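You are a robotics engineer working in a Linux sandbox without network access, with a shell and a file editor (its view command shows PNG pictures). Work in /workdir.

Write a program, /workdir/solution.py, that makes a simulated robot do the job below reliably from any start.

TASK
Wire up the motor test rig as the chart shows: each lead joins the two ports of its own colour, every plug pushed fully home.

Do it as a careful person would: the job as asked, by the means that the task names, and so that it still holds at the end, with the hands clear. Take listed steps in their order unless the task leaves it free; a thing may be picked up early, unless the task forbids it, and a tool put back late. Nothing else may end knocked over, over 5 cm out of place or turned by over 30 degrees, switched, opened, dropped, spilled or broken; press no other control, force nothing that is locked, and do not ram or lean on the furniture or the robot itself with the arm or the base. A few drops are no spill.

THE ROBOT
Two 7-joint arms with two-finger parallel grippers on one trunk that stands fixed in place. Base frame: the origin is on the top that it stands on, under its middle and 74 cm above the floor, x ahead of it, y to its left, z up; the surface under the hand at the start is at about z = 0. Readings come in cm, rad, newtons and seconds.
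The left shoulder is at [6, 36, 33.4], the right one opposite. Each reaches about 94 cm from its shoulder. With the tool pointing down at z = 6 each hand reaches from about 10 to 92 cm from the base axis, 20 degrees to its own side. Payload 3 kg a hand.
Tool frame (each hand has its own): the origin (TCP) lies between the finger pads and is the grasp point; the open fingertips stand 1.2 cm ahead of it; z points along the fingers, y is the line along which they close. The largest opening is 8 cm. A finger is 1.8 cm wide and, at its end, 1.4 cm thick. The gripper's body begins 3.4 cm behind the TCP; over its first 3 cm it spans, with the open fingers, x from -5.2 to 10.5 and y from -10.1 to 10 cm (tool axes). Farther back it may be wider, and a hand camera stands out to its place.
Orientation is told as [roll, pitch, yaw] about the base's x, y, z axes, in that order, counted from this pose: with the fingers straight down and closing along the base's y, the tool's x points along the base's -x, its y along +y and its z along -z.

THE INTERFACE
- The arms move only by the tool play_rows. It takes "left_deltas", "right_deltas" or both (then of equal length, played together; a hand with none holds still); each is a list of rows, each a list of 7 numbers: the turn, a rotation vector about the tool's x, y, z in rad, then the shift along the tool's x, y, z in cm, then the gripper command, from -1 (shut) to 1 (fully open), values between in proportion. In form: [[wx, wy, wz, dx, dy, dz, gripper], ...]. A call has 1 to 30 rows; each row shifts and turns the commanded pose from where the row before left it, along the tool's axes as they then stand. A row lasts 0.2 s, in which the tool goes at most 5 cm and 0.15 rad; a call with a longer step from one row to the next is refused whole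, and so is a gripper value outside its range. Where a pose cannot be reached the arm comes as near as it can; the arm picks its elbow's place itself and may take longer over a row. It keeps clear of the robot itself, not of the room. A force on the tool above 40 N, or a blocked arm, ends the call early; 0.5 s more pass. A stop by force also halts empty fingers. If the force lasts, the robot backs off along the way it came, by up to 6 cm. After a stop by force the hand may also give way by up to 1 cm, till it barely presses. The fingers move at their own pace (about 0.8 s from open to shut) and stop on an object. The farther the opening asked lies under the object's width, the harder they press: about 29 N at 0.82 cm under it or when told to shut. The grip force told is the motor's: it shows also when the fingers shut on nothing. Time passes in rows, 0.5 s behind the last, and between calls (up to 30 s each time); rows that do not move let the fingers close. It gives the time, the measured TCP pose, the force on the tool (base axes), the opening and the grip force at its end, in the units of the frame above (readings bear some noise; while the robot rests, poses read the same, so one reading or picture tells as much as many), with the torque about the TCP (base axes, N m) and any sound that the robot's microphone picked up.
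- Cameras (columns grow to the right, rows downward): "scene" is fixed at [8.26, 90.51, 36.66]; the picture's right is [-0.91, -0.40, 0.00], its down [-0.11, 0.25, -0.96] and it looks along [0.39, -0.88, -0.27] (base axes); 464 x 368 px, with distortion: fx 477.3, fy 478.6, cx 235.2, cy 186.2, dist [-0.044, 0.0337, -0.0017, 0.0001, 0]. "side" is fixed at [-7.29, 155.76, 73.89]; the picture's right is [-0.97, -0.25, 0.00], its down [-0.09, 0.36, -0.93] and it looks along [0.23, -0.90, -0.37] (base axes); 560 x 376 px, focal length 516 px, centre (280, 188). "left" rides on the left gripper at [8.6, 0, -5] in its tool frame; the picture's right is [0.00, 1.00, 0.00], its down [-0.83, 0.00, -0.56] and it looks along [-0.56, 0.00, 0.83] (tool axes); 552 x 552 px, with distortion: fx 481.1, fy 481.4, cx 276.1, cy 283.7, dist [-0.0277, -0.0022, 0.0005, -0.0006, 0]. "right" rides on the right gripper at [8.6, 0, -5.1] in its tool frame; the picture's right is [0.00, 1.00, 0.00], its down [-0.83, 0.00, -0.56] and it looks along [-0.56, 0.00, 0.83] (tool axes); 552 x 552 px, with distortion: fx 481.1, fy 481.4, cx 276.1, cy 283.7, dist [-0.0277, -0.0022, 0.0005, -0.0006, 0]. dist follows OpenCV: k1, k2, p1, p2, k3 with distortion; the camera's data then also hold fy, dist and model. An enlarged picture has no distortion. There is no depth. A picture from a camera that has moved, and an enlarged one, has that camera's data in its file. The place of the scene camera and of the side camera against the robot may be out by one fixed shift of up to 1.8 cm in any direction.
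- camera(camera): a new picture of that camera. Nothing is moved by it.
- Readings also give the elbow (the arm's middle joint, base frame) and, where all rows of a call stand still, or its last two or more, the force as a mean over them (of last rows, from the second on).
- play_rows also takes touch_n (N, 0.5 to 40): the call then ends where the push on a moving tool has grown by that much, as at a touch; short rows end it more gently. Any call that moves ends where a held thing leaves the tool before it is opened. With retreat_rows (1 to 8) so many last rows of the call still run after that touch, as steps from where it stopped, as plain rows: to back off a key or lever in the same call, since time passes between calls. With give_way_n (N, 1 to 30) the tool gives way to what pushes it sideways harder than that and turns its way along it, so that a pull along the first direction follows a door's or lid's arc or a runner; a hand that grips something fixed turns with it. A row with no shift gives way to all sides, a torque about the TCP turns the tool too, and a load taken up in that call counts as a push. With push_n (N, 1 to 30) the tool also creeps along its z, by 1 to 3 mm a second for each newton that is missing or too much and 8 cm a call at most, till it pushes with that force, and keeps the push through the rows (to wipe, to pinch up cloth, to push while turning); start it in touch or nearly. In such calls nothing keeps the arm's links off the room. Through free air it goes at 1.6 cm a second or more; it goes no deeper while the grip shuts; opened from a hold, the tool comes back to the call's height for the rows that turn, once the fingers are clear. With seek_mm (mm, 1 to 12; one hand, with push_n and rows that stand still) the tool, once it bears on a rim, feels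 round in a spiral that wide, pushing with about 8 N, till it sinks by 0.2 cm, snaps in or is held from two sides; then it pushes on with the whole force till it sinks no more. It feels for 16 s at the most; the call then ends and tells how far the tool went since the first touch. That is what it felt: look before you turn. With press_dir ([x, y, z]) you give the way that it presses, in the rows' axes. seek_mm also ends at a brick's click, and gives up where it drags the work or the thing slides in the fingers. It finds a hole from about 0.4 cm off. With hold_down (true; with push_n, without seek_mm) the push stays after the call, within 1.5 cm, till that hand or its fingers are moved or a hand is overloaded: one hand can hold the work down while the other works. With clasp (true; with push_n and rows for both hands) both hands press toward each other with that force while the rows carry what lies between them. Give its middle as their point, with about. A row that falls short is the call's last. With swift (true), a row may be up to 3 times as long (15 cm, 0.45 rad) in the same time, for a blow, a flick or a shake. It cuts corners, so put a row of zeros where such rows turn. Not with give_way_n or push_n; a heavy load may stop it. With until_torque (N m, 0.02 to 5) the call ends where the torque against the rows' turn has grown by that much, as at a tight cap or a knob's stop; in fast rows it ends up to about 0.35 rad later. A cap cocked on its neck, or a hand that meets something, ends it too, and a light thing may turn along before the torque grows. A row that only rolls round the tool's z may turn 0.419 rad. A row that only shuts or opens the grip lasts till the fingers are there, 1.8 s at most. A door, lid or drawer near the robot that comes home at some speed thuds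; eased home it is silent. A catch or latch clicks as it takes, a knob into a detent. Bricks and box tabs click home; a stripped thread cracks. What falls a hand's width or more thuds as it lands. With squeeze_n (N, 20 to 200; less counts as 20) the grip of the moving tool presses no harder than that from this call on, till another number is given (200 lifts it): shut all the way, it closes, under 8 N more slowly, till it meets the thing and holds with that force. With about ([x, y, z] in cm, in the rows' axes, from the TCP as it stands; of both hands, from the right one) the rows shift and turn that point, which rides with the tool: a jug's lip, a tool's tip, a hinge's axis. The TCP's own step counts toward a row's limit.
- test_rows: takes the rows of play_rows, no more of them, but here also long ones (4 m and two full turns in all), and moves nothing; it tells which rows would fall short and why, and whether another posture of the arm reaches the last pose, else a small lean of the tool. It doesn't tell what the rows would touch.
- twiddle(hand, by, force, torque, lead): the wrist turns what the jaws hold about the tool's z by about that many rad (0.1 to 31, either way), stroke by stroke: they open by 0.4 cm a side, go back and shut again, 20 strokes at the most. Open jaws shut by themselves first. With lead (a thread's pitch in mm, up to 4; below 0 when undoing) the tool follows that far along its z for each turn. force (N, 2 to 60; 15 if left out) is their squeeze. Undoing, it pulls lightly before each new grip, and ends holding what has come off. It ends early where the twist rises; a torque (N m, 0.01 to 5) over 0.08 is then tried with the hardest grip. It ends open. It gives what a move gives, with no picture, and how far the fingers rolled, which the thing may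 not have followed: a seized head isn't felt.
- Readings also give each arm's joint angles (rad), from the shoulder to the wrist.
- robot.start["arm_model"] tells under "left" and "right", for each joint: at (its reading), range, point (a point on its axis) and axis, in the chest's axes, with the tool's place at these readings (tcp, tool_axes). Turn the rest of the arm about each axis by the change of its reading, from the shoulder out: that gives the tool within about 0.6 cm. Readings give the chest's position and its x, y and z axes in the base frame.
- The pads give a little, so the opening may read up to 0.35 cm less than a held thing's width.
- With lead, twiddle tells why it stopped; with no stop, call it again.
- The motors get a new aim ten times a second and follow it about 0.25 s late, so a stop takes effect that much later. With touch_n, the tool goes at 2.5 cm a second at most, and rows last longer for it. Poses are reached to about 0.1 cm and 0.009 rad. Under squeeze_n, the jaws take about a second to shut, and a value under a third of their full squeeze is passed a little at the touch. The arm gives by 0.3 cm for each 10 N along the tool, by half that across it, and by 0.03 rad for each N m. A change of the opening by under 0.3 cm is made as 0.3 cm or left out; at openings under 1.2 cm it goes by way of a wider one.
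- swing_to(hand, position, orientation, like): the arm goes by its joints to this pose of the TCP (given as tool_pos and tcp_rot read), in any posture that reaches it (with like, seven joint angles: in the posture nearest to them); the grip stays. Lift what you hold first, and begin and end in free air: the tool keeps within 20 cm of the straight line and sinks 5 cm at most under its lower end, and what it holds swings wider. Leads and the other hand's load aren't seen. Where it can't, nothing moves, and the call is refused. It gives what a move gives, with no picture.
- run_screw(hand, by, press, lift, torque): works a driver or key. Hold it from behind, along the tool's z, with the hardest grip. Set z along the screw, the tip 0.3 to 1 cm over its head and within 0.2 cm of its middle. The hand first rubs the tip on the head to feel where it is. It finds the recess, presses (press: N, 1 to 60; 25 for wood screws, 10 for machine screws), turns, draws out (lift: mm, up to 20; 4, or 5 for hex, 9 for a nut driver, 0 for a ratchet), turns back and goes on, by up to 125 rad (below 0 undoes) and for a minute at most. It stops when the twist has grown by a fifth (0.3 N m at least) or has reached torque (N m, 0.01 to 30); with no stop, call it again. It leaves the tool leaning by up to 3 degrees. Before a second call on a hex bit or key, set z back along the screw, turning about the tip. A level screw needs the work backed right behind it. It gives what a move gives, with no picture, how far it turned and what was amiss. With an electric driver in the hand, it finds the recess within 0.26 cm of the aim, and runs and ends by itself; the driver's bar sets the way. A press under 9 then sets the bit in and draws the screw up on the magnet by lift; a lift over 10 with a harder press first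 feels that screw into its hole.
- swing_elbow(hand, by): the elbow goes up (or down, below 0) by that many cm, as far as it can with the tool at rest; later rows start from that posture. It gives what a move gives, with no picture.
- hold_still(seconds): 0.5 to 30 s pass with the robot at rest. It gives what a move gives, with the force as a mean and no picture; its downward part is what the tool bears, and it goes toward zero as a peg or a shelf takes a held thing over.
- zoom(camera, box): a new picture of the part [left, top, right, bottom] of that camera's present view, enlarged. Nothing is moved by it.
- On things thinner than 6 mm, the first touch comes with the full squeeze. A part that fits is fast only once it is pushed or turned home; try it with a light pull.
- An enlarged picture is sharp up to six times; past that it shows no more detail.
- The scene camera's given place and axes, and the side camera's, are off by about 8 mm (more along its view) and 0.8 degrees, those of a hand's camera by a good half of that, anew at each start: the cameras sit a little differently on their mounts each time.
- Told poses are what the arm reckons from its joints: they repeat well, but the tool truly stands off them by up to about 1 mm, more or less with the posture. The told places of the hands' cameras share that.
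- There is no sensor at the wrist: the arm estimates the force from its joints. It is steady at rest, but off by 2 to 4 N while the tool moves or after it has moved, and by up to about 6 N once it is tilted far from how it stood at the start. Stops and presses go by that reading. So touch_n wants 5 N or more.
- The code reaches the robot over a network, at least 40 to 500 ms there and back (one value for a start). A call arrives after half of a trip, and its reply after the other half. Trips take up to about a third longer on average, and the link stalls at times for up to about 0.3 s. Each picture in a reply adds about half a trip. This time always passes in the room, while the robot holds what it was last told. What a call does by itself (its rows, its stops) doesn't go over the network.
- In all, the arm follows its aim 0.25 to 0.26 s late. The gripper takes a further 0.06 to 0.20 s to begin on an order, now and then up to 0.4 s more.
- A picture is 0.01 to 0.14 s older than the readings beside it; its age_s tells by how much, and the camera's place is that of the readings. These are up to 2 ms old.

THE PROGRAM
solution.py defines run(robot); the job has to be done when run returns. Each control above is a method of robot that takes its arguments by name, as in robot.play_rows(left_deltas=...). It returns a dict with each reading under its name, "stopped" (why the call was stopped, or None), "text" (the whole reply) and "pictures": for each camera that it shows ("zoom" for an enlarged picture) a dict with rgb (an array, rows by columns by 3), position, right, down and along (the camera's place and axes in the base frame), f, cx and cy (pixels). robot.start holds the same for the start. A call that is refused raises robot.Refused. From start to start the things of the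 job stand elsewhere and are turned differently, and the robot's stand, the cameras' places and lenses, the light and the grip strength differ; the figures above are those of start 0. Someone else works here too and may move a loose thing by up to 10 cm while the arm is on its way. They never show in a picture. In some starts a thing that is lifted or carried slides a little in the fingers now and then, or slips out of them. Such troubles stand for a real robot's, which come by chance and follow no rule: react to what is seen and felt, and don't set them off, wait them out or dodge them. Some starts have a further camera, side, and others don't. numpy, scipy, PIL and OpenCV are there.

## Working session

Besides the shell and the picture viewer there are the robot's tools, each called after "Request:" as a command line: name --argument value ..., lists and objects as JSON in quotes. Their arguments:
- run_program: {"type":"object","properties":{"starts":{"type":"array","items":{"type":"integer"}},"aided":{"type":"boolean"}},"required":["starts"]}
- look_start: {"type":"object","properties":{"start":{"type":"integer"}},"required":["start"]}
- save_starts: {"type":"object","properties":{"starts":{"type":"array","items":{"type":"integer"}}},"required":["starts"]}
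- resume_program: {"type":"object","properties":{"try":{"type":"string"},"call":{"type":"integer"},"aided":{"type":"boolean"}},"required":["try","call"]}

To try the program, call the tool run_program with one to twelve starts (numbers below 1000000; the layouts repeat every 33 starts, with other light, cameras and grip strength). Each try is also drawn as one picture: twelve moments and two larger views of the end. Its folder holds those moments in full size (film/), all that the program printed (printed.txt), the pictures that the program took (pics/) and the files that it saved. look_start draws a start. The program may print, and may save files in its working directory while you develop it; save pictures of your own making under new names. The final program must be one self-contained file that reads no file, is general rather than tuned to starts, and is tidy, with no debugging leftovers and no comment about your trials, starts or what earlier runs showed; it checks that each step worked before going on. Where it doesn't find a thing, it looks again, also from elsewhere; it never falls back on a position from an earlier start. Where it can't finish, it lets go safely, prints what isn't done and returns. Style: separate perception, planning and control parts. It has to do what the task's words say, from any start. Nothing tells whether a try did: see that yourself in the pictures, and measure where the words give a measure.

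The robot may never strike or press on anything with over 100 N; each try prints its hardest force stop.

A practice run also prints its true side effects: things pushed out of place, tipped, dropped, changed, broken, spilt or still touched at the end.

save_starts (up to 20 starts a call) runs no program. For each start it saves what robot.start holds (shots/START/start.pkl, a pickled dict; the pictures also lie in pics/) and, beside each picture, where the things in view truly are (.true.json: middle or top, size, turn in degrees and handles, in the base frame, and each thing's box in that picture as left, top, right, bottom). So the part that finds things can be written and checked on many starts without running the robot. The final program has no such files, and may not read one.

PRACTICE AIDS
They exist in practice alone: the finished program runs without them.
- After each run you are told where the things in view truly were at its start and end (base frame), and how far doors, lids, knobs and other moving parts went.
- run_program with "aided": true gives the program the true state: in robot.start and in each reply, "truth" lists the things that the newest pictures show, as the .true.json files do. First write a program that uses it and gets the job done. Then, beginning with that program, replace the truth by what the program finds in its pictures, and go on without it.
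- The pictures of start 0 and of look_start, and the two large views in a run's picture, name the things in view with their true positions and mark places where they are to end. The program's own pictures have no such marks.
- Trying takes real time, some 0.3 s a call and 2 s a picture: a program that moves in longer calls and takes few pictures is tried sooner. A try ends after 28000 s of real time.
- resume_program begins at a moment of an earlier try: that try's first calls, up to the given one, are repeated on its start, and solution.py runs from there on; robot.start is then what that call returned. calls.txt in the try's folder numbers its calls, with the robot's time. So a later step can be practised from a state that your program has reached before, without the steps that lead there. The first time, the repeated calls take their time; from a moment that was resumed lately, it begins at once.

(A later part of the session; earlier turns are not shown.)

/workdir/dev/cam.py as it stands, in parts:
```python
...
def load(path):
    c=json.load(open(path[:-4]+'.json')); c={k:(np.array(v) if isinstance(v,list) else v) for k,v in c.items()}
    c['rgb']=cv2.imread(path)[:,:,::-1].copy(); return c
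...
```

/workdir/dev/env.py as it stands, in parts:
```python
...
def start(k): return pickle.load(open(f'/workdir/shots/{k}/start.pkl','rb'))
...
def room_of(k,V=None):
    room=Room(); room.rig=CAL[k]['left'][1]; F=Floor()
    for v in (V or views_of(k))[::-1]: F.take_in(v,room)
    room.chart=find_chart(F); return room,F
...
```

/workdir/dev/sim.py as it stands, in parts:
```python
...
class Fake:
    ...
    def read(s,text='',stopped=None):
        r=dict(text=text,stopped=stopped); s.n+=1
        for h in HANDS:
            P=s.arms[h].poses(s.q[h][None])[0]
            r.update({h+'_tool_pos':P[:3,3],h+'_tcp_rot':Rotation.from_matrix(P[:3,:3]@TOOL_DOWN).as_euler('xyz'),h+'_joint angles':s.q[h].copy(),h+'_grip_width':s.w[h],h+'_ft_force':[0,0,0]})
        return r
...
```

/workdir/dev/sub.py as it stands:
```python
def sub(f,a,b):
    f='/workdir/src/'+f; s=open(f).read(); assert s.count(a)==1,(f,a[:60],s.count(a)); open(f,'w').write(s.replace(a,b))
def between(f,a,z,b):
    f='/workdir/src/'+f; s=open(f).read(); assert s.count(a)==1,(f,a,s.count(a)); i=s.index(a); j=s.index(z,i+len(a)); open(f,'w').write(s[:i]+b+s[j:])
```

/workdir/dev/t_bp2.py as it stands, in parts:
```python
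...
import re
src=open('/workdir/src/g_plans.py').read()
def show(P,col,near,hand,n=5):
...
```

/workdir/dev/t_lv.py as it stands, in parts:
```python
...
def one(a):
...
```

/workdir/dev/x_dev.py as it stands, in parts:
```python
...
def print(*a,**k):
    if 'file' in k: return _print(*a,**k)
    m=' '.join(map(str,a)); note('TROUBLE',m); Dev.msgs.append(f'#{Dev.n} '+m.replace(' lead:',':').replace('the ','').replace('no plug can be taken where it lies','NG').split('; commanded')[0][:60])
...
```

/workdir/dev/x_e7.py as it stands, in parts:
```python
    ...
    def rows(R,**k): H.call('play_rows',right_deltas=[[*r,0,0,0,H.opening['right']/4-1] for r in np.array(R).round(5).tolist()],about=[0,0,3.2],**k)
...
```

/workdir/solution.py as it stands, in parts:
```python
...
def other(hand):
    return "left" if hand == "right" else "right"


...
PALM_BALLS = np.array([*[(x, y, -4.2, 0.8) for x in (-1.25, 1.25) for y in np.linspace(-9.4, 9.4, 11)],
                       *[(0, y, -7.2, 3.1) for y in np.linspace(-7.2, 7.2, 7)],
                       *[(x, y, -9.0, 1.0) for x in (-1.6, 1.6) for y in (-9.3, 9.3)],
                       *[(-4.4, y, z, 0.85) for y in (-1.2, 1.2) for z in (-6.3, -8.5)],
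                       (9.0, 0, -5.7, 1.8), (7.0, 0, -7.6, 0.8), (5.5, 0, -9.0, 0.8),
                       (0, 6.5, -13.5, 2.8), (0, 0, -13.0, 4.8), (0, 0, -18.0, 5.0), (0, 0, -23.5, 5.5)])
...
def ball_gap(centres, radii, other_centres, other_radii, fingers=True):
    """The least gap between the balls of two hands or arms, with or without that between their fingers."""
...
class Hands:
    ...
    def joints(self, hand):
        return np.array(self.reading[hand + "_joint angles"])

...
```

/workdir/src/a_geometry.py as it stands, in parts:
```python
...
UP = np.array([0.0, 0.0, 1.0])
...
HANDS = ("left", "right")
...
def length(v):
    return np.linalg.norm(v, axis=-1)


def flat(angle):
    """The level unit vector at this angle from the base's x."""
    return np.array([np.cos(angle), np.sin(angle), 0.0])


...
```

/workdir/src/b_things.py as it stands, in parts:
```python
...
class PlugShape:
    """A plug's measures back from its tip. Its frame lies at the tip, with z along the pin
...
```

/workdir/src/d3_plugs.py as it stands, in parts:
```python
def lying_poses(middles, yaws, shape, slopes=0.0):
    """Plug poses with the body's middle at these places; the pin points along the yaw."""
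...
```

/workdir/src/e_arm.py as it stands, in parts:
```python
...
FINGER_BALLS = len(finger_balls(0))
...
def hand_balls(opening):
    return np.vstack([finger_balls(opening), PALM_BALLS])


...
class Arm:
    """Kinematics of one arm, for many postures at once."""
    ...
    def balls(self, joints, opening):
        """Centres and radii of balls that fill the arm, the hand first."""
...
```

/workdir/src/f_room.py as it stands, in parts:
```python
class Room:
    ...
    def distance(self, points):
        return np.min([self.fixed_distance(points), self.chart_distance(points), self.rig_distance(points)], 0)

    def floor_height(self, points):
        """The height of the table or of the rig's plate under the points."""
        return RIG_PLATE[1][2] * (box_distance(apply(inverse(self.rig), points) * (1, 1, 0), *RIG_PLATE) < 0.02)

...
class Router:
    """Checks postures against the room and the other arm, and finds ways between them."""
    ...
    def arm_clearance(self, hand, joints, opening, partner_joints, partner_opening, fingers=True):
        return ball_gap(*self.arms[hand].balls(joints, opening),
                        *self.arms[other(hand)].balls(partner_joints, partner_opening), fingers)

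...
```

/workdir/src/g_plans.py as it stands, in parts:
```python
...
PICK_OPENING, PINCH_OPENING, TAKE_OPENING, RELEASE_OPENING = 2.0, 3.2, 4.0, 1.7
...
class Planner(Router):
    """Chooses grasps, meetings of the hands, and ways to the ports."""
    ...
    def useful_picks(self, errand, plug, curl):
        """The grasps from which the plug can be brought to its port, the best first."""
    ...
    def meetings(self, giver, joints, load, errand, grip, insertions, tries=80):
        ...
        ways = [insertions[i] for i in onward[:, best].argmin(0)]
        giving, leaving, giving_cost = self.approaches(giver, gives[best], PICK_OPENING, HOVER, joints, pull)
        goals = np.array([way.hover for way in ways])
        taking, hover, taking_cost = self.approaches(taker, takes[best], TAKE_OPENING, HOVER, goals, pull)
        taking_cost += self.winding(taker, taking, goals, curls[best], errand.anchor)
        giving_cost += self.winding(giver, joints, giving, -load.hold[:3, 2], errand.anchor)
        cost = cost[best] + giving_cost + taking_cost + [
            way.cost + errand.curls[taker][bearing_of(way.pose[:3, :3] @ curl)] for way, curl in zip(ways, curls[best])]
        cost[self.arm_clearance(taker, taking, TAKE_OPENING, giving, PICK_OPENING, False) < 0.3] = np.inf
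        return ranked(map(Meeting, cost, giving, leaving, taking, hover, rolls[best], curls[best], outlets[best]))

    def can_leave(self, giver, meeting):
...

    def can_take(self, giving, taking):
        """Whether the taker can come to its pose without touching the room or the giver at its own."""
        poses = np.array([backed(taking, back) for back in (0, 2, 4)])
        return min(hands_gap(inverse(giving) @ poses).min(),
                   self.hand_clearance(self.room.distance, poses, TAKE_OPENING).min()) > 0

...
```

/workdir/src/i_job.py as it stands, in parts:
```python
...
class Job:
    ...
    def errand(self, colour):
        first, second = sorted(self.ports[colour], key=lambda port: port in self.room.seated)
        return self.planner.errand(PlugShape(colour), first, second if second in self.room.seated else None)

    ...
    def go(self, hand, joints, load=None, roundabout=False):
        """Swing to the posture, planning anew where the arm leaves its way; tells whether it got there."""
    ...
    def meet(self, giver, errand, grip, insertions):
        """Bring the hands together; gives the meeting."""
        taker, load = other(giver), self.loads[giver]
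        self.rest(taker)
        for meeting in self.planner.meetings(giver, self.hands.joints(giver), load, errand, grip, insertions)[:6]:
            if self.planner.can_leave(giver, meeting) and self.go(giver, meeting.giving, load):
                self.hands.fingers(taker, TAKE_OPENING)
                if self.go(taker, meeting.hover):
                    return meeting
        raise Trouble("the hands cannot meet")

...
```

```bash
cd /workdir; awk '$2>1540 && $2<1760' runs/103_start208/calls.txt | awk '{printf "%s:%s:%s ", $1,$2,substr($4,1,5)} END{print ""}' | cut -c1-3500; head -2 runs/103_start208/calls.txt; python3 - <<'EOF'
import glob,json,os,numpy as np
np.set_printoptions(precision=1,suppress=True)
for p in sorted(glob.glob('/workdir/runs/103_start208/pics/*.json'),key=lambda p:int(os.path.basename(p).split('_')[0])):
    n=int(os.path.basename(p).split('_')[0])
    if 925<n<1010 and 'zoom' not in p:
        c=json.load(open(p)); print(os.path.basename(p),np.array(c['position']),np.round(c['along'],2).tolist(),[ (k,c[k]) for k in c if k in('t','time','call')])
EOF
grep -n "class Router" -A 125 src/f_room.py
```

```text
800:1540.6:play_ 801:1543.0:play_ 802:1544.5:play_ 803:1545.9:play_ 804:1546.2:zoom 805:1547.6:play_ 806:1549.1:play_ 807:1551.5:play_ 808:1558.3:play_ 809:1559.5:play_ 810:1562.0:swing 811:1563.5:play_ 812:1566.0:swing 813:1567.9:swing 814:1568.2:zoom 815:1568.7:zoom 816:1569.2:zoom 817:1569.8:zoom 818:1570.3:zoom 819:1570.9:zoom 820:1571.4:zoom 821:1571.9:zoom 822:1572.4:zoom 823:1573.0:zoom 824:1573.5:zoom 825:1574.0:zoom 826:1576.9:swing 827:1578.3:swing 828:1578.7:zoom 829:1579.2:zoom 830:1579.8:zoom 831:1580.3:zoom 832:1583.2:swing 833:1585.7:swing 834:1586.0:zoom 835:1586.5:zoom 836:1589.4:swing 837:1592.1:swing 838:1594.6:swing 839:1596.5:swing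 840:1596.8:camer 841:1598.0:zoom 842:1600.7:swing 843:1603.2:swing 844:1605.8:swing 845:1606.1:zoom 846:1609.7:play_ 847:1613.2:swing 848:1615.9:swing 849:1618.5:swing 850:1620.4:swing 851:1621.9:swing 852:1622.3:zoom 853:1623.9:play_ 854:1625.9:play_ 855:1627.3:play_ 856:1629.4:play_ 857:1633.5:play_ 858:1635.4:play_ 859:1637.2:play_ 860:1639.5:play_ 861:1641.5:play_ 862:1643.4:play_ 863:1645.2:play_ 864:1647.0:play_ 865:1649.6:swing 866:1651.5:swing 867:1652.9:play_ 868:1655.4:swing 869:1656.8:play_ 870:1658.2:play_ 871:1660.0:play_ 872:1661.0:play_ 873:1662.2:play_ 874:1663.2:swing 875:1664.2:swing 876:1667.6:play_ 877:1670.3:swing 878:1672.0:play_ 879:1674.0:play_ 880:1675.2:play_ 881:1676.6:play_ 882:1678.1:play_ 883:1679.5:play_ 884:1687.2:play_ 885:1688.4:play_ 886:1690.6:swing 887:1692.6:swing 888:1695.1:swing 889:1696.8:swing 890:1699.2:swing 891:1700.7:play_ 892:1703.1:swing 893:1705.0:swing 894:1705.3:zoom 895:1705.9:zoom 896:1706.4:zoom 897:1706.9:zoom 898:1707.5:zoom 899:1708.0:zoom 900:1708.6:zoom 901:1709.1:zoom 902:1709.6:zoom 903:1710.1:zoom 904:1710.7:zoom 905:1711.2:zoom 906:1714.0:swing 907:1715.5:swing 908:1715.8:zoom 909:1716.3:zoom 910:1716.9:zoom 911:1717.5:zoom 912:1718.0:zoom 913:1720.8:swing 914:1723.3:swing 915:1725.2:swing 916:1725.5:zoom 917:1726.0:zoom 918:1728.9:swing 919:1731.4:swing 920:1733.4:swing 921:1736.0:swing 922:1737.8:swing 923:1738.2:camer 924:1739.2:zoom 925:1742.0:swing 926:1744.6:swing 927:1747.2:swing 928:1747.5:zoom 929:1751.1:swing 930:1753.0:swing 931:1754.4:play_ 932:1757.5:swing 933:1759.5:swing 934:1759.8:zoom 
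1 1.3 s play_rows
2 2.7 s play_rows
993_left.json [40.6 24.8 34. ] [0.0, -0.0, -1.0] []
90:class Router:
91-    """Checks postures against the room and the other arm, and finds ways between them."""
92-
93-    ROOMY = 1.5
94-    STRAYING = (0.5, 0.4, 0.1, 0.4, 0.7, 0.6, 0.7)      # how far each joint strays on a roundabout way
95-
96-    def __init__(self, start, room):
97-        self.arms = {hand: Arm(start, hand) for hand in HANDS}
98-        self.room = room
99-        self.random = np.random.default_rng(0)
100-
101-    def room_clearance(self, hand, joints, opening, fingers=True):
102-        centres, radii = self.arms[hand].balls(joints, opening)
103-        return (self.room.distance(centres) - radii)[:, 0 if fingers else FINGER_BALLS:-1].min(1)
104-
105-    @staticmethod
106-    def hand_clearance(distance, poses, opening):
107-        balls = hand_balls(opening)
108-        return (distance(apply(poses, balls[:, :3])) - balls[:, 3]).min(-1)
109-
110-    def arm_clearance(self, hand, joints, opening, partner_joints, partner_opening, fingers=True):
111-        return ball_gap(*self.arms[hand].balls(joints, opening),
112-                        *self.arms[other(hand)].balls(partner_joints, partner_opening), fingers)
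113-
114-    def route(self, hand, state, goal, load=None, roundabout=False):
115-        """Postures on a free way from the arm's state to the goal posture, or None.
116-
117-        state gives each hand's (joints, opening). The way is a fairly direct one, unless it may be roundabout."""
118-        arm = self.arms[hand]
119-        (start, opening), (partner, partner_opening) = state[hand], state[other(hand)]
120-
121-        def measures(joints):
122-            poses, points, _ = arm.frames(joints)
123-            return np.array([self.room_clearance(hand, joints, opening) - self.ROOMY,
124-                             self.arm_clearance(hand, joints, opening, partner[None], partner_opening) - 2.5,
125-                             10 * (arm.margins(joints).min(1) - 0.12),
126-                             points[:, 3, 1] * arm.side - 12,       # the elbow keeps off the trunk,
127-                             points[:, 2, 1] + 47.5,                # and the upper arm off the wall
128-                             self.hand_clearance(self.room.loop_distance, poses, opening),
129-                             *(load.leeway(self.room, poses) if load else ())])
130-
131-        floor = np.minimum(measures(np.array([start, goal])).min(1) - 0.15, 0)
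132-
133-        def faults(joints, spare=0.0):
134-            return length(np.maximum(floor[:, None] + spare - measures(joints), 0).T)
135-
136-        ways = [joint_line(start, goal)]
137-        while faults(ways[-1][::4]).any() or faults(ways[-1]).any():
138-            if len(ways) == 40:
139-                ways.sort(key=lambda way: faults(way[::3]).sum())
140-                for trial in ways[:4]:
141-                    if (way := self.eased(trial, faults)) is not None:
142-                        return self.corners(arm, way, faults)
143-                return self.shortest(arm, self.grown(start, goal, faults), faults) if roundabout else None
144-            ways.append(self.trial_way(arm, start, goal, min(len(ways) / 20, 1.0)))
145-        return self.corners(arm, ways[-1], faults)
146-
147-    @staticmethod
148-    def eased(way, faults):
149-        """The way bent, step by step, till it has no faults; or None."""
150-        share = np.linspace(0, 1, len(way))
151-        spare = np.tile(1.2 * np.sqrt(share * (1 - share)), 8)
152-        for round_ in range(30):
153-            probes = way + 0.01 * np.eye(8, 7, -1)[:, None]
154-            levels = faults(probes.reshape(-1, 7), spare).reshape(8, -1)
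155-            slopes = (levels[1:] - levels[0]).T / 0.01
156-            moves = -slopes * (levels[0] / ((slopes ** 2).sum(1) + 9))[:, None]
157-            blend = np.exp(-((share[:, None] - share) / (0.1 + 0.1 * (round_ % 2))) ** 2) * (levels[0] + 0.01)
158-            moves = blend @ moves / blend.sum(1, keepdims=True) * np.minimum(8 * share * (1 - share), 1)[:, None]
159-            way = way + moves / max(1, np.abs(moves).max() / 0.15)
160-            way[1:-1] = (way[:-2] + 6 * way[1:-1] + way[2:]) / 8
161-            run = np.r_[0, np.cumsum(length(np.diff(way, axis=0)))]
162-            way = np.column_stack([np.interp(share * run[-1], run, joint) for joint in way.T])
163-            if not faults(way).any():
164-                return way
165-        return None
166-
167-    def grown(self, start, goal, faults):
168-        """Ways out of a tight place: free moves branch out from both ends at random till two of them meet."""
169-        trees = [start[None]], [goal[None]]
170-        for side in self.random.choice(2, 900):
171-            aim = start + self.random.uniform() * (goal - start) + self.random.normal(0, self.STRAYING)
172-            branch = min(trees[side], key=lambda way: length(way[-1] - aim))
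173-            line = joint_line(branch[-1], np.where(self.random.uniform(size=7) < 0.5, aim, branch[-1]))
174-            free = np.cumprod(faults(line) == 0).sum()
175-            if free > 3:
176-                branch = np.vstack([branch, line[1:free - 1]])
177-                trees[side].append(branch)
178-                facing = min(trees[1 - side], key=lambda way: length(way[-1] - branch[-1]))
179-                bridge = joint_line(branch[-1], facing[-1])
180-                if not faults(bridge).any():
181-                    yield np.vstack([branch, bridge[1:-1], facing[::-1]])[::1 - 2 * side]
182-
183-    def shortest(self, arm, ways, faults):
184-        """The corners of the shortest among the first few ways, or None."""
185-        options = [np.array([way[0], *self.corners(arm, way, faults)]) for way in itertools.islice(ways, 12)]
186-        return min(options, key=lambda way: length(np.diff(way, axis=0)).sum())[1:] if options else None
187-
188-    def trial_way(self, arm, start, goal, spread):
189-        """A way on which the tool keeps to a straight line but for a random bulge."""
190-        joints = joint_line(start, goal)
191-        share = np.linspace(0, 1, len(joints))[:, None]
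192-        bulge = np.sin(np.pi * share) ** self.random.uniform(0.6, 1)
193-        ends = arm.poses(np.array([start, goal]))[:, :3, 3]
194-        detour = self.random.normal((-3, 3 * arm.side, 5), 7) * spread * self.random.uniform()
195-        places = ends[0] + share * (ends[1] - ends[0]) + bulge * detour
196-        inner = (joints + bulge * self.random.normal(0, 0.5 * spread, 7))[1:-1]
197-        for _ in range(4):
198-            goals = arm.poses(inner)
199-            goals[:, :3, 3] = places[1:-1]
200-            inner = arm.step(inner, goals, turning=0.15)[0]
201-        return np.vstack([start, inner, goal])
202-
203-    @staticmethod
204-    def corners(arm, way, faults):
205-        """As few postures of the way as keep each swing between them short and free."""
206-        corners, at = [], 0
207-        while at < len(way) - 1:
208-            to = len(way) - 1
209-            while to > at + 1:
210-                if np.abs(way[to] - way[at]).max() < 1.3:
211-                    line = joint_line(way[at], way[to])
212-                    heights = arm.poses(line)[:, 2, 3]
213-                    if heights.min() > min(heights[0], heights[-1]) - 3 and not faults(line).any():
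214-                        break
215-                to = at + max(1, (to - at) * 4 // 5)
```

```bash
cd /workdir; grep -n -A9 "^> meet" runs/101_start185/log.txt | head -24 | cut -c1-260; cat dev/env.py | cut -c1-200 | head -20; sed -n 1,30p dev/t_ref.py | cut -c1-220
```

```text
77:> meet right blue>0 . . cpu 14
78-   #65 t127 swin r [ 45.51 -22.68  26.76] [14  6 19] w 1.03 F [-0.  4. -0.]  [-0.02 -0.8  -0.01  2.49 -0.01  1.45 -1.6 ] [ 0.68 -0.26 -0.42  2.5   0.14  1.01 -0.14]  
79-   #66 t130 swin r [ 42.16 -23.62  27.55] [  0  27 -54] w 1.03 F [-0.  4. -1.]  [-0.02 -0.8  -0.01  2.49 -0.01  1.45 -1.6 ] [ 0.3  -0.31 -0.15  2.55  0.41  1.15  0.89]  
80-   #67 t132 swin r [ 40.49 -23.78  28.  ] [ -24   26 -107] w 1.03 F [1. 4. 0.]  [-0.02 -0.8  -0.01  2.49 -0.01  1.45 -1.6 ] [ 0.06 -0.35  0.03  2.59  0.59  1.23  1.55]  
81-   #68 t134 play l [37.   37.01 44.02] [  0   0 -90] w 4.01 F [ 1. -0. -0.]  [-0.02 -0.8  -0.01  2.49 -0.01  1.45 -1.6 ] [ 0.06 -0.35  0.03  2.59  0.59  1.23  1.55]  
82-   #69 t136 swin l [39.82 10.76 37.4 ] [-38  -8 -22] w 4.01 F [-0.  1.  1.]  [ 0.34 -0.49  0.06  2.54  0.79  1.09 -0.41] [ 0.06 -0.35  0.03  2.59  0.59  1.23  1.55]  
83-   #70 t139 swin l [ 41.89 -10.21  32.35] [-40  49  26] w 4.01 F [-0.  0.  0.]  [0.59 0.02 0.13 2.24 1.4  0.92 0.55] [ 0.06 -0.35  0.03  2.59  0.59  1.23  1.55]  
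84-   #71 t140 swin l [ 42.35 -16.3   30.96] [-13  64  59] w 4.01 F [1. 0. 0.]  [0.73 0.18 0.06 2.1  1.51 0.91 0.88] [ 0.06 -0.35  0.03  2.59  0.59  1.23  1.55]  
85-   #72 zoom {'camera': 'left', 'box': [135, 184, 375, 424]}
86-   fit 2 over blue [1.34 0.01 0.72] slope 3 moved [ 0.02 -0.01 -0.12] [-0.06 -0.01] roll 0 fit 0.57
--
155:> meet left blue>3 . . cpu 19
156-   #123 t261 swin l [ 27.55 -11.93  10.28] [  5 -19 -32] w 1.03 F [0. 1. 0.]  [ 1.11  0.31  0.02  2.37 -0.88  0.34  1.39] [-0.02 -0.8  -0.01  2.5  -0.01  1.44 -1.59]  
157-   #124 t263 play r [ 36.99 -36.97  44.03] [ 0  0 90] w 3.99 F [-1.  3. -2.]  [ 1.1   0.32  0.02  2.37 -0.88  0.33  1.39] [-0.02 -0.8  -0.01  2.5  -0.01  1.44 -1.59]  
158-   #125 t266 swin r [ 34.25 -16.17  12.07] [66 37 43] w 3.99 F [0. 4. 0.]  [ 1.1   0.32  0.02  2.37 -0.88  0.33  1.39] [ 0.22  0.41 -0.01  2.35  0.73  1.53 -0.62]  
159-   #126 zoom {'camera': 'right', 'box': [156, 186, 383, 413]}
160-   fit 7 over blue [-1.08 -0.    0.85] slope 1 moved [-0.06 -0.    0.05] [-0.02  0.01] roll 0 fit 0.66
161-   #127 t269 play r [ 31.37 -14.36  11.03] [65 37 41] w 3.99 F [-0.  3.  1.]  [ 1.1   0.32  0.02  2.37 -0.88  0.33  1.39] [ 0.26  0.38  0.02  2.44  0.79  1.44 -0.63]  
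162-   #128 t271 play r [ 30.26 -13.61  10.42] [65 37 41] w 3.99 F [1. 2. 1.] {'touch_n': 12} [ 1.1   0.32  0.02  2.37 -0.88  0.33  1.39] [ 0.27  0.38  0.04  2.46  0.82  1.41 -0.64]  
163-   #129 t272 play r [ 30.3  -13.61  10.44] [65 37 41] w 1.03 F [1. 4. 2.]  [ 1.1   0.32  0.02  2.37 -0.88  0.33  1.39] [ 0.27  0.38  0.04  2.46  0.82  1.42 -0.64]  
164-   #130 t274 play l [ 27.54 -11.99  10.31] [  5 -19 -33] w 3.02 F [ 1.  0. -1.]  [ 1.1   0.31  0.02  2.37 -0.88  0.33  1.38] [ 0.27  0.38  0.04  2.46  0.82  1.41 -0.64]  
--
232:> meet left yellow>1 . . cpu 24
233-   #181 t390 swin l [ 27.33 -19.03  25.64] [-27 -28 -43] w 1.03 F [-0. -0. -1.]  [ 0.89  0.1   0.39  2.33  1.1   0.18 -0.66] [-0.02 -0.8  -0.01  2.5  -0.01  1.44 -1.6 ]  
import sys,glob,pickle,json,time
for _p in sorted(glob.glob('/workdir/src/*.py')): exec(compile(open(_p).read(),_p,'exec'))
PORTS=list(zip('blue yellow orange blue yellow orange black red white white red black'.split(),PORT_PLACES))
np.set_printoptions(precision=2,suppress=True,linewidth=170)
def start(k): return pickle.load(open(f'/workdir/shots/{k}/start.pkl','rb'))
def loadpic(path):
    c=json.load(open(path[:-4]+'.json')); c['rgb']=cv2.imread(path)[:,:,::-1].copy(); return c
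def survey(k):
    return pickle.load(open(sorted(glob.glob(f'/workdir/runs/*_start{k}/survey.pkl'))[-1],'rb'))
def save(ims,cols,path='/workdir/dev/a.png',scale=1):
    h=max(i.shape[0] for i in ims); w=max(i.shape[1] for i in ims); out=[]
    for i in ims:
        if i.ndim==2: i=np.dstack([i]*3)
        o=np.zeros((h+2,w+2,3),np.uint8); o[:i.shape[0],:i.shape[1]]=np.clip(i,0,255); out.append(o)
    while len(out)%cols: out.append(out[0]*0)
    a=np.vstack([np.hstack(out[i:i+cols]) for i in range(0,len(out),cols)])
    cv2.imwrite(path,cv2.resize(a,None,fx=scale,fy=scale,interpolation=cv2.INTER_AREA)[:,:,::-1])
def own_balls(tool,opening):
    b=finger_balls(opening); return apply(tool,b[:,:3]),b[:,3]+0.15
CAL=pickle.load(open('/workdir/dev/cal.pkl','rb'))
import re,glob,numpy as np
np.set_printoptions(precision=2,suppress=True,linewidth=170)
S=[]
for f in sorted(glob.glob('runs/101*/log.txt')):
    J=None; L=open(f).read().splitlines()
    for i,l in enumerate(L):
        if not l.lstrip().startswith('#'): continue
        A=[a for a in (np.fromstring(m,sep=' ') for m in re.findall(r'\[([-\d. ]+)\]',l)) if len(a)==7]
        if 'REFUSED' in l:
            h=int(L[i+1].split()[3]=='r'); S.append((f[14:17],h,J[h],A[0],0))
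        elif len(A)==2:
            if ' swin ' in l and J is not None: h=int(l.split()[3]=='r'); S.append((f[14:17],h,J[h],A[h],1))
            J=A
a=np.array([s[2] for s in S]); b=np.array([s[3] for s in S]); ok=np.array([s[4] for s in S]); E=[-1,-.3,-.15,0,.15,.3,4]
print(len(S),(ok==0).sum())
for lo,hi in zip(E,E[1:]):
    print(f'{lo:5}',' '.join(f'{((ok==0)&m).sum():3}/{m.sum():<4}' for l2,h2 in zip(E,E[1:]) for m in [(a[:,5]>=lo)&(a[:,5]<hi)&(b[:,5]>=l2)&(b[:,5]<h2)]))
for s in S:
    if not s[4]: print('REF',s[0],s[1],s[2],s[3])
for s in S:
    if s[4] and s[2][5]<-.1 and s[3][5]>0: print('ok ',s[0],s[1],s[2],s[3])
```

```bash
cd /workdir; cat > dev/t_gap.py <<'EOF'
exec(open('/workdir/dev/env.py').read())
import re
k=sorted(glob.glob('/workdir/shots/*/start.pkl'))[0]; S=pickle.load(open(k,'rb')); arms={h:Arm(S,h) for h in HANDS}
NH=len(hand_balls(1)); rows=[]
def gaps(J):
    (a,ra),(b,rb)=arms['left'].balls(J[0][None],2),arms['right'].balls(J[1][None],2)
    g=length(a[0][:,None]-b[0][None])-ra[:,None]-rb; g[:FINGER_BALLS,:FINGER_BALLS]=np.inf
    near=NH-4; i,j=np.unravel_index(np.argmin(np.where((np.arange(len(ra))[:,None]>=near)|(np.arange(len(rb))>=near),g,np.inf)),g.shape)
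    L=min(g[NH:].min(),g[:,NH:].min())
    return g.min(),g[i,j],L,i-NH,j-NH
for f in sorted(glob.glob('/workdir/runs/101*/log.txt')):
    on=False; cur=[]
    for l in open(f):
        if l.startswith('> meet'): on=True; cur=[]
        elif on and l.startswith('>'):
            on=False
            if cur: rows.append((f[-11:-8],*min(cur,key=lambda c:c[2]),min(c[0] for c in cur)))
        elif on:
            A=[a for a in (np.fromstring(m,sep=' ') for m in re.findall(r'\[([-\d. ]+)\]',l)) if len(a)==7]
            if len(A)==2: cur.append(gaps(A))
print(len(rows)); R=np.array([r[1:] for r in rows],float)
for n,c in (('all',5),('wrist+links',1),('links',2)): print(n,np.percentile(R[:,c],[0,2,5,10,25,50]))
for r in sorted(rows,key=lambda r:r[3])[:8]: print(r[0],np.array(r[1:]))
EOF
python3 dev/t_gap.py 2>&1 | tail -14; python3 - <<'EOF'
import glob,json,os,numpy as np
np.set_printoptions(precision=1,suppress=True)
P=sorted(glob.glob('/workdir/runs/103_start208/pics/*.json'),key=lambda p:int(os.path.basename(p).split('_')[0]))
for p in P:
    n=int(os.path.basename(p).split('_')[0])
    if 895<n<965:
        c=json.load(open(p)); print(os.path.basename(p)[:-5],np.array(c['position']),np.round(c['along'],2).tolist(),np.round(c['right'],2).tolist())
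EOF
ls runs/103_start208/film
```

```text
148
all [-0.22 -0.06  0.19  0.6   0.83  1.34]
wrist+links [0.69 1.37 1.83 2.32 3.2  4.33]
links [0.69 3.66 4.56 5.69 7.08 8.1 ]
196 [0.69 0.69 0.69 1.   1.   0.69]
187 [2.2 2.2 2.2 1.  2.  1.8]
194 [-0.06  2.05  3.51 -7.   -3.   -0.06]
192 [ 2.79  3.67  3.67  0.   -2.    1.23]
185 [  4.29   4.29   4.29 -23.     1.     1.03]
188 [ 1.3   2.99  4.37 -7.   -3.    1.3 ]
190 [  4.39   4.39   4.39 -44.     1.     2.48]
195 [  4.48   4.48   4.48   0.   -53.     1.2 ]
896_zoom [34.8 25.9 25.3] [-0.12, -0.65, -0.75] [0.98, -0.18, -0.0]
897_zoom [34.8 25.9 25.3] [-0.12, -0.65, -0.75] [0.98, -0.18, -0.0]
900_zoom [ 8.7  5.9 25.1] [0.65, 0.11, -0.75] [-0.17, 0.98, -0.0]
902_zoom [ 8.7  5.9 25.1] [0.65, 0.11, -0.75] [-0.17, 0.98, -0.0]
907_left [35.  25.8 33.9] [0.0, 0.0, -1.0] [0.0, 1.0, 0.0]
908_zoom [35.  25.8 34. ] [0.0, 0.0, -1.0] [0.0, 1.0, 0.0]
912_zoom [44.4 17.4 27.9] [-0.51, 0.23, -0.83] [-0.4, -0.91, -0.0]
919_zoom [34.9 32.2 11.1] [-0.41, -0.4, -0.82] [0.7, -0.71, -0.0]
964_zoom [22.8 12.9 28.1] [0.4, -0.34, -0.85] [0.65, 0.76, -0.0]
00_0s.png
01_44s.png
02_99s.png
03_169s.png
04_266s.png
05_417s.png
06_677s.png
07_845s.png
08_1044s.png
09_1289s.png
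10_1586s.png
11_1908s.png
```

```bash
cd /workdir; cat > /tmp/e.py <<'EOF'
exec(open('dev/sub.py').read())
sub('f_room.py', '''    def route(self, hand, state, goal, load=None, roundabout=False):''', '''    def link_clearance(self, hand, joints, partner_joints):
        """The least gap between the links of either arm and any part of the other one."""
        both = self.arms[hand].balls(joints, 2), self.arms[other(hand)].balls(partner_joints, 2)
        first = FINGER_BALLS + len(PALM_BALLS)
        return np.minimum(*(ball_gap(centres[:, first:], radii[first:], *others)
                            for (centres, radii), others in (both, both[::-1])))

    def route(self, hand, state, goal, load=None, roundabout=False):''')
sub('f_room.py', '''partner[None], partner_opening) - 2.5,
''', '''partner[None], partner_opening) - 2.5,
                             self.link_clearance(hand, joints, partner[None]) - 2.5,
''')
sub('g_plans.py', '''        cost[self.arm_clearance(taker, taking, TAKE_OPENING, giving, PICK_OPENING, False) < 0.3] = np.inf
''', '''        cost[self.arm_clearance(taker, taking, TAKE_OPENING, giving, PICK_OPENING, False) < 0.3] = np.inf
        cost[np.minimum(self.link_clearance(taker, taking, giving), self.link_clearance(taker, hover, giving)) < 3] = np.inf
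''')
sub('g_plans.py', '''        cost[np.minimum(self.link_clearance(taker, taking, giving), self.link_clearance(taker, hover, giving)) < 3] = np.inf
''', '''        for postures in (taking, hover):
            cost[self.link_clearance(taker, postures, giving) < 3] = np.inf
''')
sub('g_plans.py', '''    def can_take(self, giving, taking):''', '''    def can_join(self, giver, joints, meeting):
        """Whether the giver, in the posture that it has come to, leaves the other arm room for the meeting."""
        return self.link_clearance(other(giver), np.array([meeting.hover, meeting.taking]), joints[None]).min() > 2

    def can_take(self, giving, taking):''')
sub('i_job.py', '''                if self.go(taker, meeting.hover):
''', '''                if self.planner.can_join(giver, self.hands.joints(giver), meeting) and self.go(taker, meeting.hover):
''')
EOF
python3 /tmp/e.py; cat dev/t_lv.py | cut -c1-240; python3 dev/build.py; python3 dev/lint.py | tail -3; python3 dev/smoke.py | tail -1; awk 'length>120' solution.py
```

```text
exec(open('/workdir/dev/env.py').read())
from multiprocessing import Pool
def one(a):
    k,col,port,anch,seed=a
    room,F=R[k]; room.pairs=[(0,3),(1,4),(2,5),(9,8),(10,7),(11,6)]; room.seated={p:np.zeros(3) for p in ((0,1,2,3,4,5) if port>5 else ())}
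    room.seated[anch]=np.zeros(3); P=Planner(start(k),room,F); sh=PlugShape(col); E=P.errand(sh,port,anch); rg=np.random.default_rng(seed)
    for _ in range(40):
        b=rg.uniform(0,6.28); c=E.anchor*(1,1,0)+rg.uniform(8,15)*flat(b)
        if room.distance(c+2*UP)<1.7: continue
        plug=lying_poses(c+(room.floor_height(c)+.55)*UP,[b+rg.normal(0,.9)],sh)[0]
        U=P.useful_picks(E,plug,np.zeros(3))
        if U: break
    else: return a,None
    pk=U[0]; L=Load(sh,inverse(pk.pose)@plug,E.anchor); j=P.lift(pk.hand,pk.hover,pk.pose,L)[2]
    M=P.meetings(pk.hand,j,L,E,*P.takers_grip(other(pk.hand),E)); out=[]
    for m in M[:6]:
        t=time.time(); ok=P.can_leave(pk.hand,m); out.append((ok,round(time.time()-t,1)))
        if ok: break
    return a,pk.hand,len(M),out
R={k:room_of(k) for k in (0,6,20)}
jobs=[(k,*c,s) for k in R for c,n in ((('white',8,9),8),(('red',7,10),3),(('black',6,11),2),(('orange',5,2),3)) for s in range(n)]
with Pool(2) as p: res=p.map(one,jobs,1)
for r in res:
    if r[1] is None or len(r[3])!=1 or not r[3][0][0] or r[3][0][1]>2: print(r)
print(len(res))
undefined set() 2690 lines
smoke ok: first call play_rows
```

```bash
cd /workdir; export OMP_NUM_THREADS=1 OPENBLAS_NUM_THREADS=1; sed -e 's/^for r in res:/print("meetings",np.percentile([r[2] for r in res if r[1]],[0,5,25,50]))\nfor r in res:/' dev/t_lv.py > /tmp/t_lv2.py; time timeout 170 python3 /tmp/t_lv2.py 2>&1 | tail -14 | cut -c1-200
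```

```text
meetings [ 2.   3.   6.5 13. ]
((0, 'white', 8, 9, 1), 'right', 17, [(False, 12.4), (True, 0.6)])
((6, 'white', 8, 9, 2), None)
((6, 'white', 8, 9, 6), 'left', 6, [(True, 3.4)])
((20, 'white', 8, 9, 1), 'left', 4, [(True, 8.2)])
48
real	1m23.800s
user	2m37.069s
sys	0m2.140s
```

```bash
cd /workdir; export OMP_NUM_THREADS=1 OPENBLAS_NUM_THREADS=1; cat > /tmp/t_c.py <<'EOF'
exec(open('/workdir/dev/env.py').read())
from multiprocessing import Pool
LC=Router.link_clearance
def one(a):
    seed,on=a; k,col,port,anch=6,'white',8,9
    Router.link_clearance=LC if on else (lambda s,h,j,p:np.full(len(j),9.))
    room,F=R; room.pairs=[(0,3),(1,4),(2,5),(9,8),(10,7),(11,6)]; room.seated={p:np.zeros(3) for p in (0,1,2,3,4,5,anch)}
    P=Planner(start(k),room,F); sh=PlugShape(col); E=P.errand(sh,port,anch); rg=np.random.default_rng(seed); out=[]
    for _ in range(40):
        b=rg.uniform(0,6.28); c=E.anchor*(1,1,0)+rg.uniform(8,15)*flat(b)
        if room.distance(c+2*UP)<1.7: continue
        plug=lying_poses(c+(room.floor_height(c)+.55)*UP,[b+rg.normal(0,.9)],sh)[0]
        U=P.useful_picks(E,plug,np.zeros(3)); out.append(round(U[0].cost,1) if U else '-')
    return a,' '.join(map(str,out))
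R=room_of(6)
with Pool(2) as p:
    for r in p.imap(one,[(s,on) for s in (2,3) for on in (0,1)],1): print(r,flush=True)
EOF
timeout 80 python3 /tmp/t_c.py 2>&1 | tail -6 | cut -c1-220
```

```text
((2, 0), '- - - - - - - -')
((2, 1), '- - - - - - - -')
((3, 0), '- - - - 33.1 - 16.6 -')
((3, 1), '- - - - 33.1 - 16.6 -')
```

```bash
cd /workdir; cp solution.py dev/bak/solution_104.py; cp -r src dev/bak/src_104; grep -c "link_clearance" solution.py
```

```text
4
```

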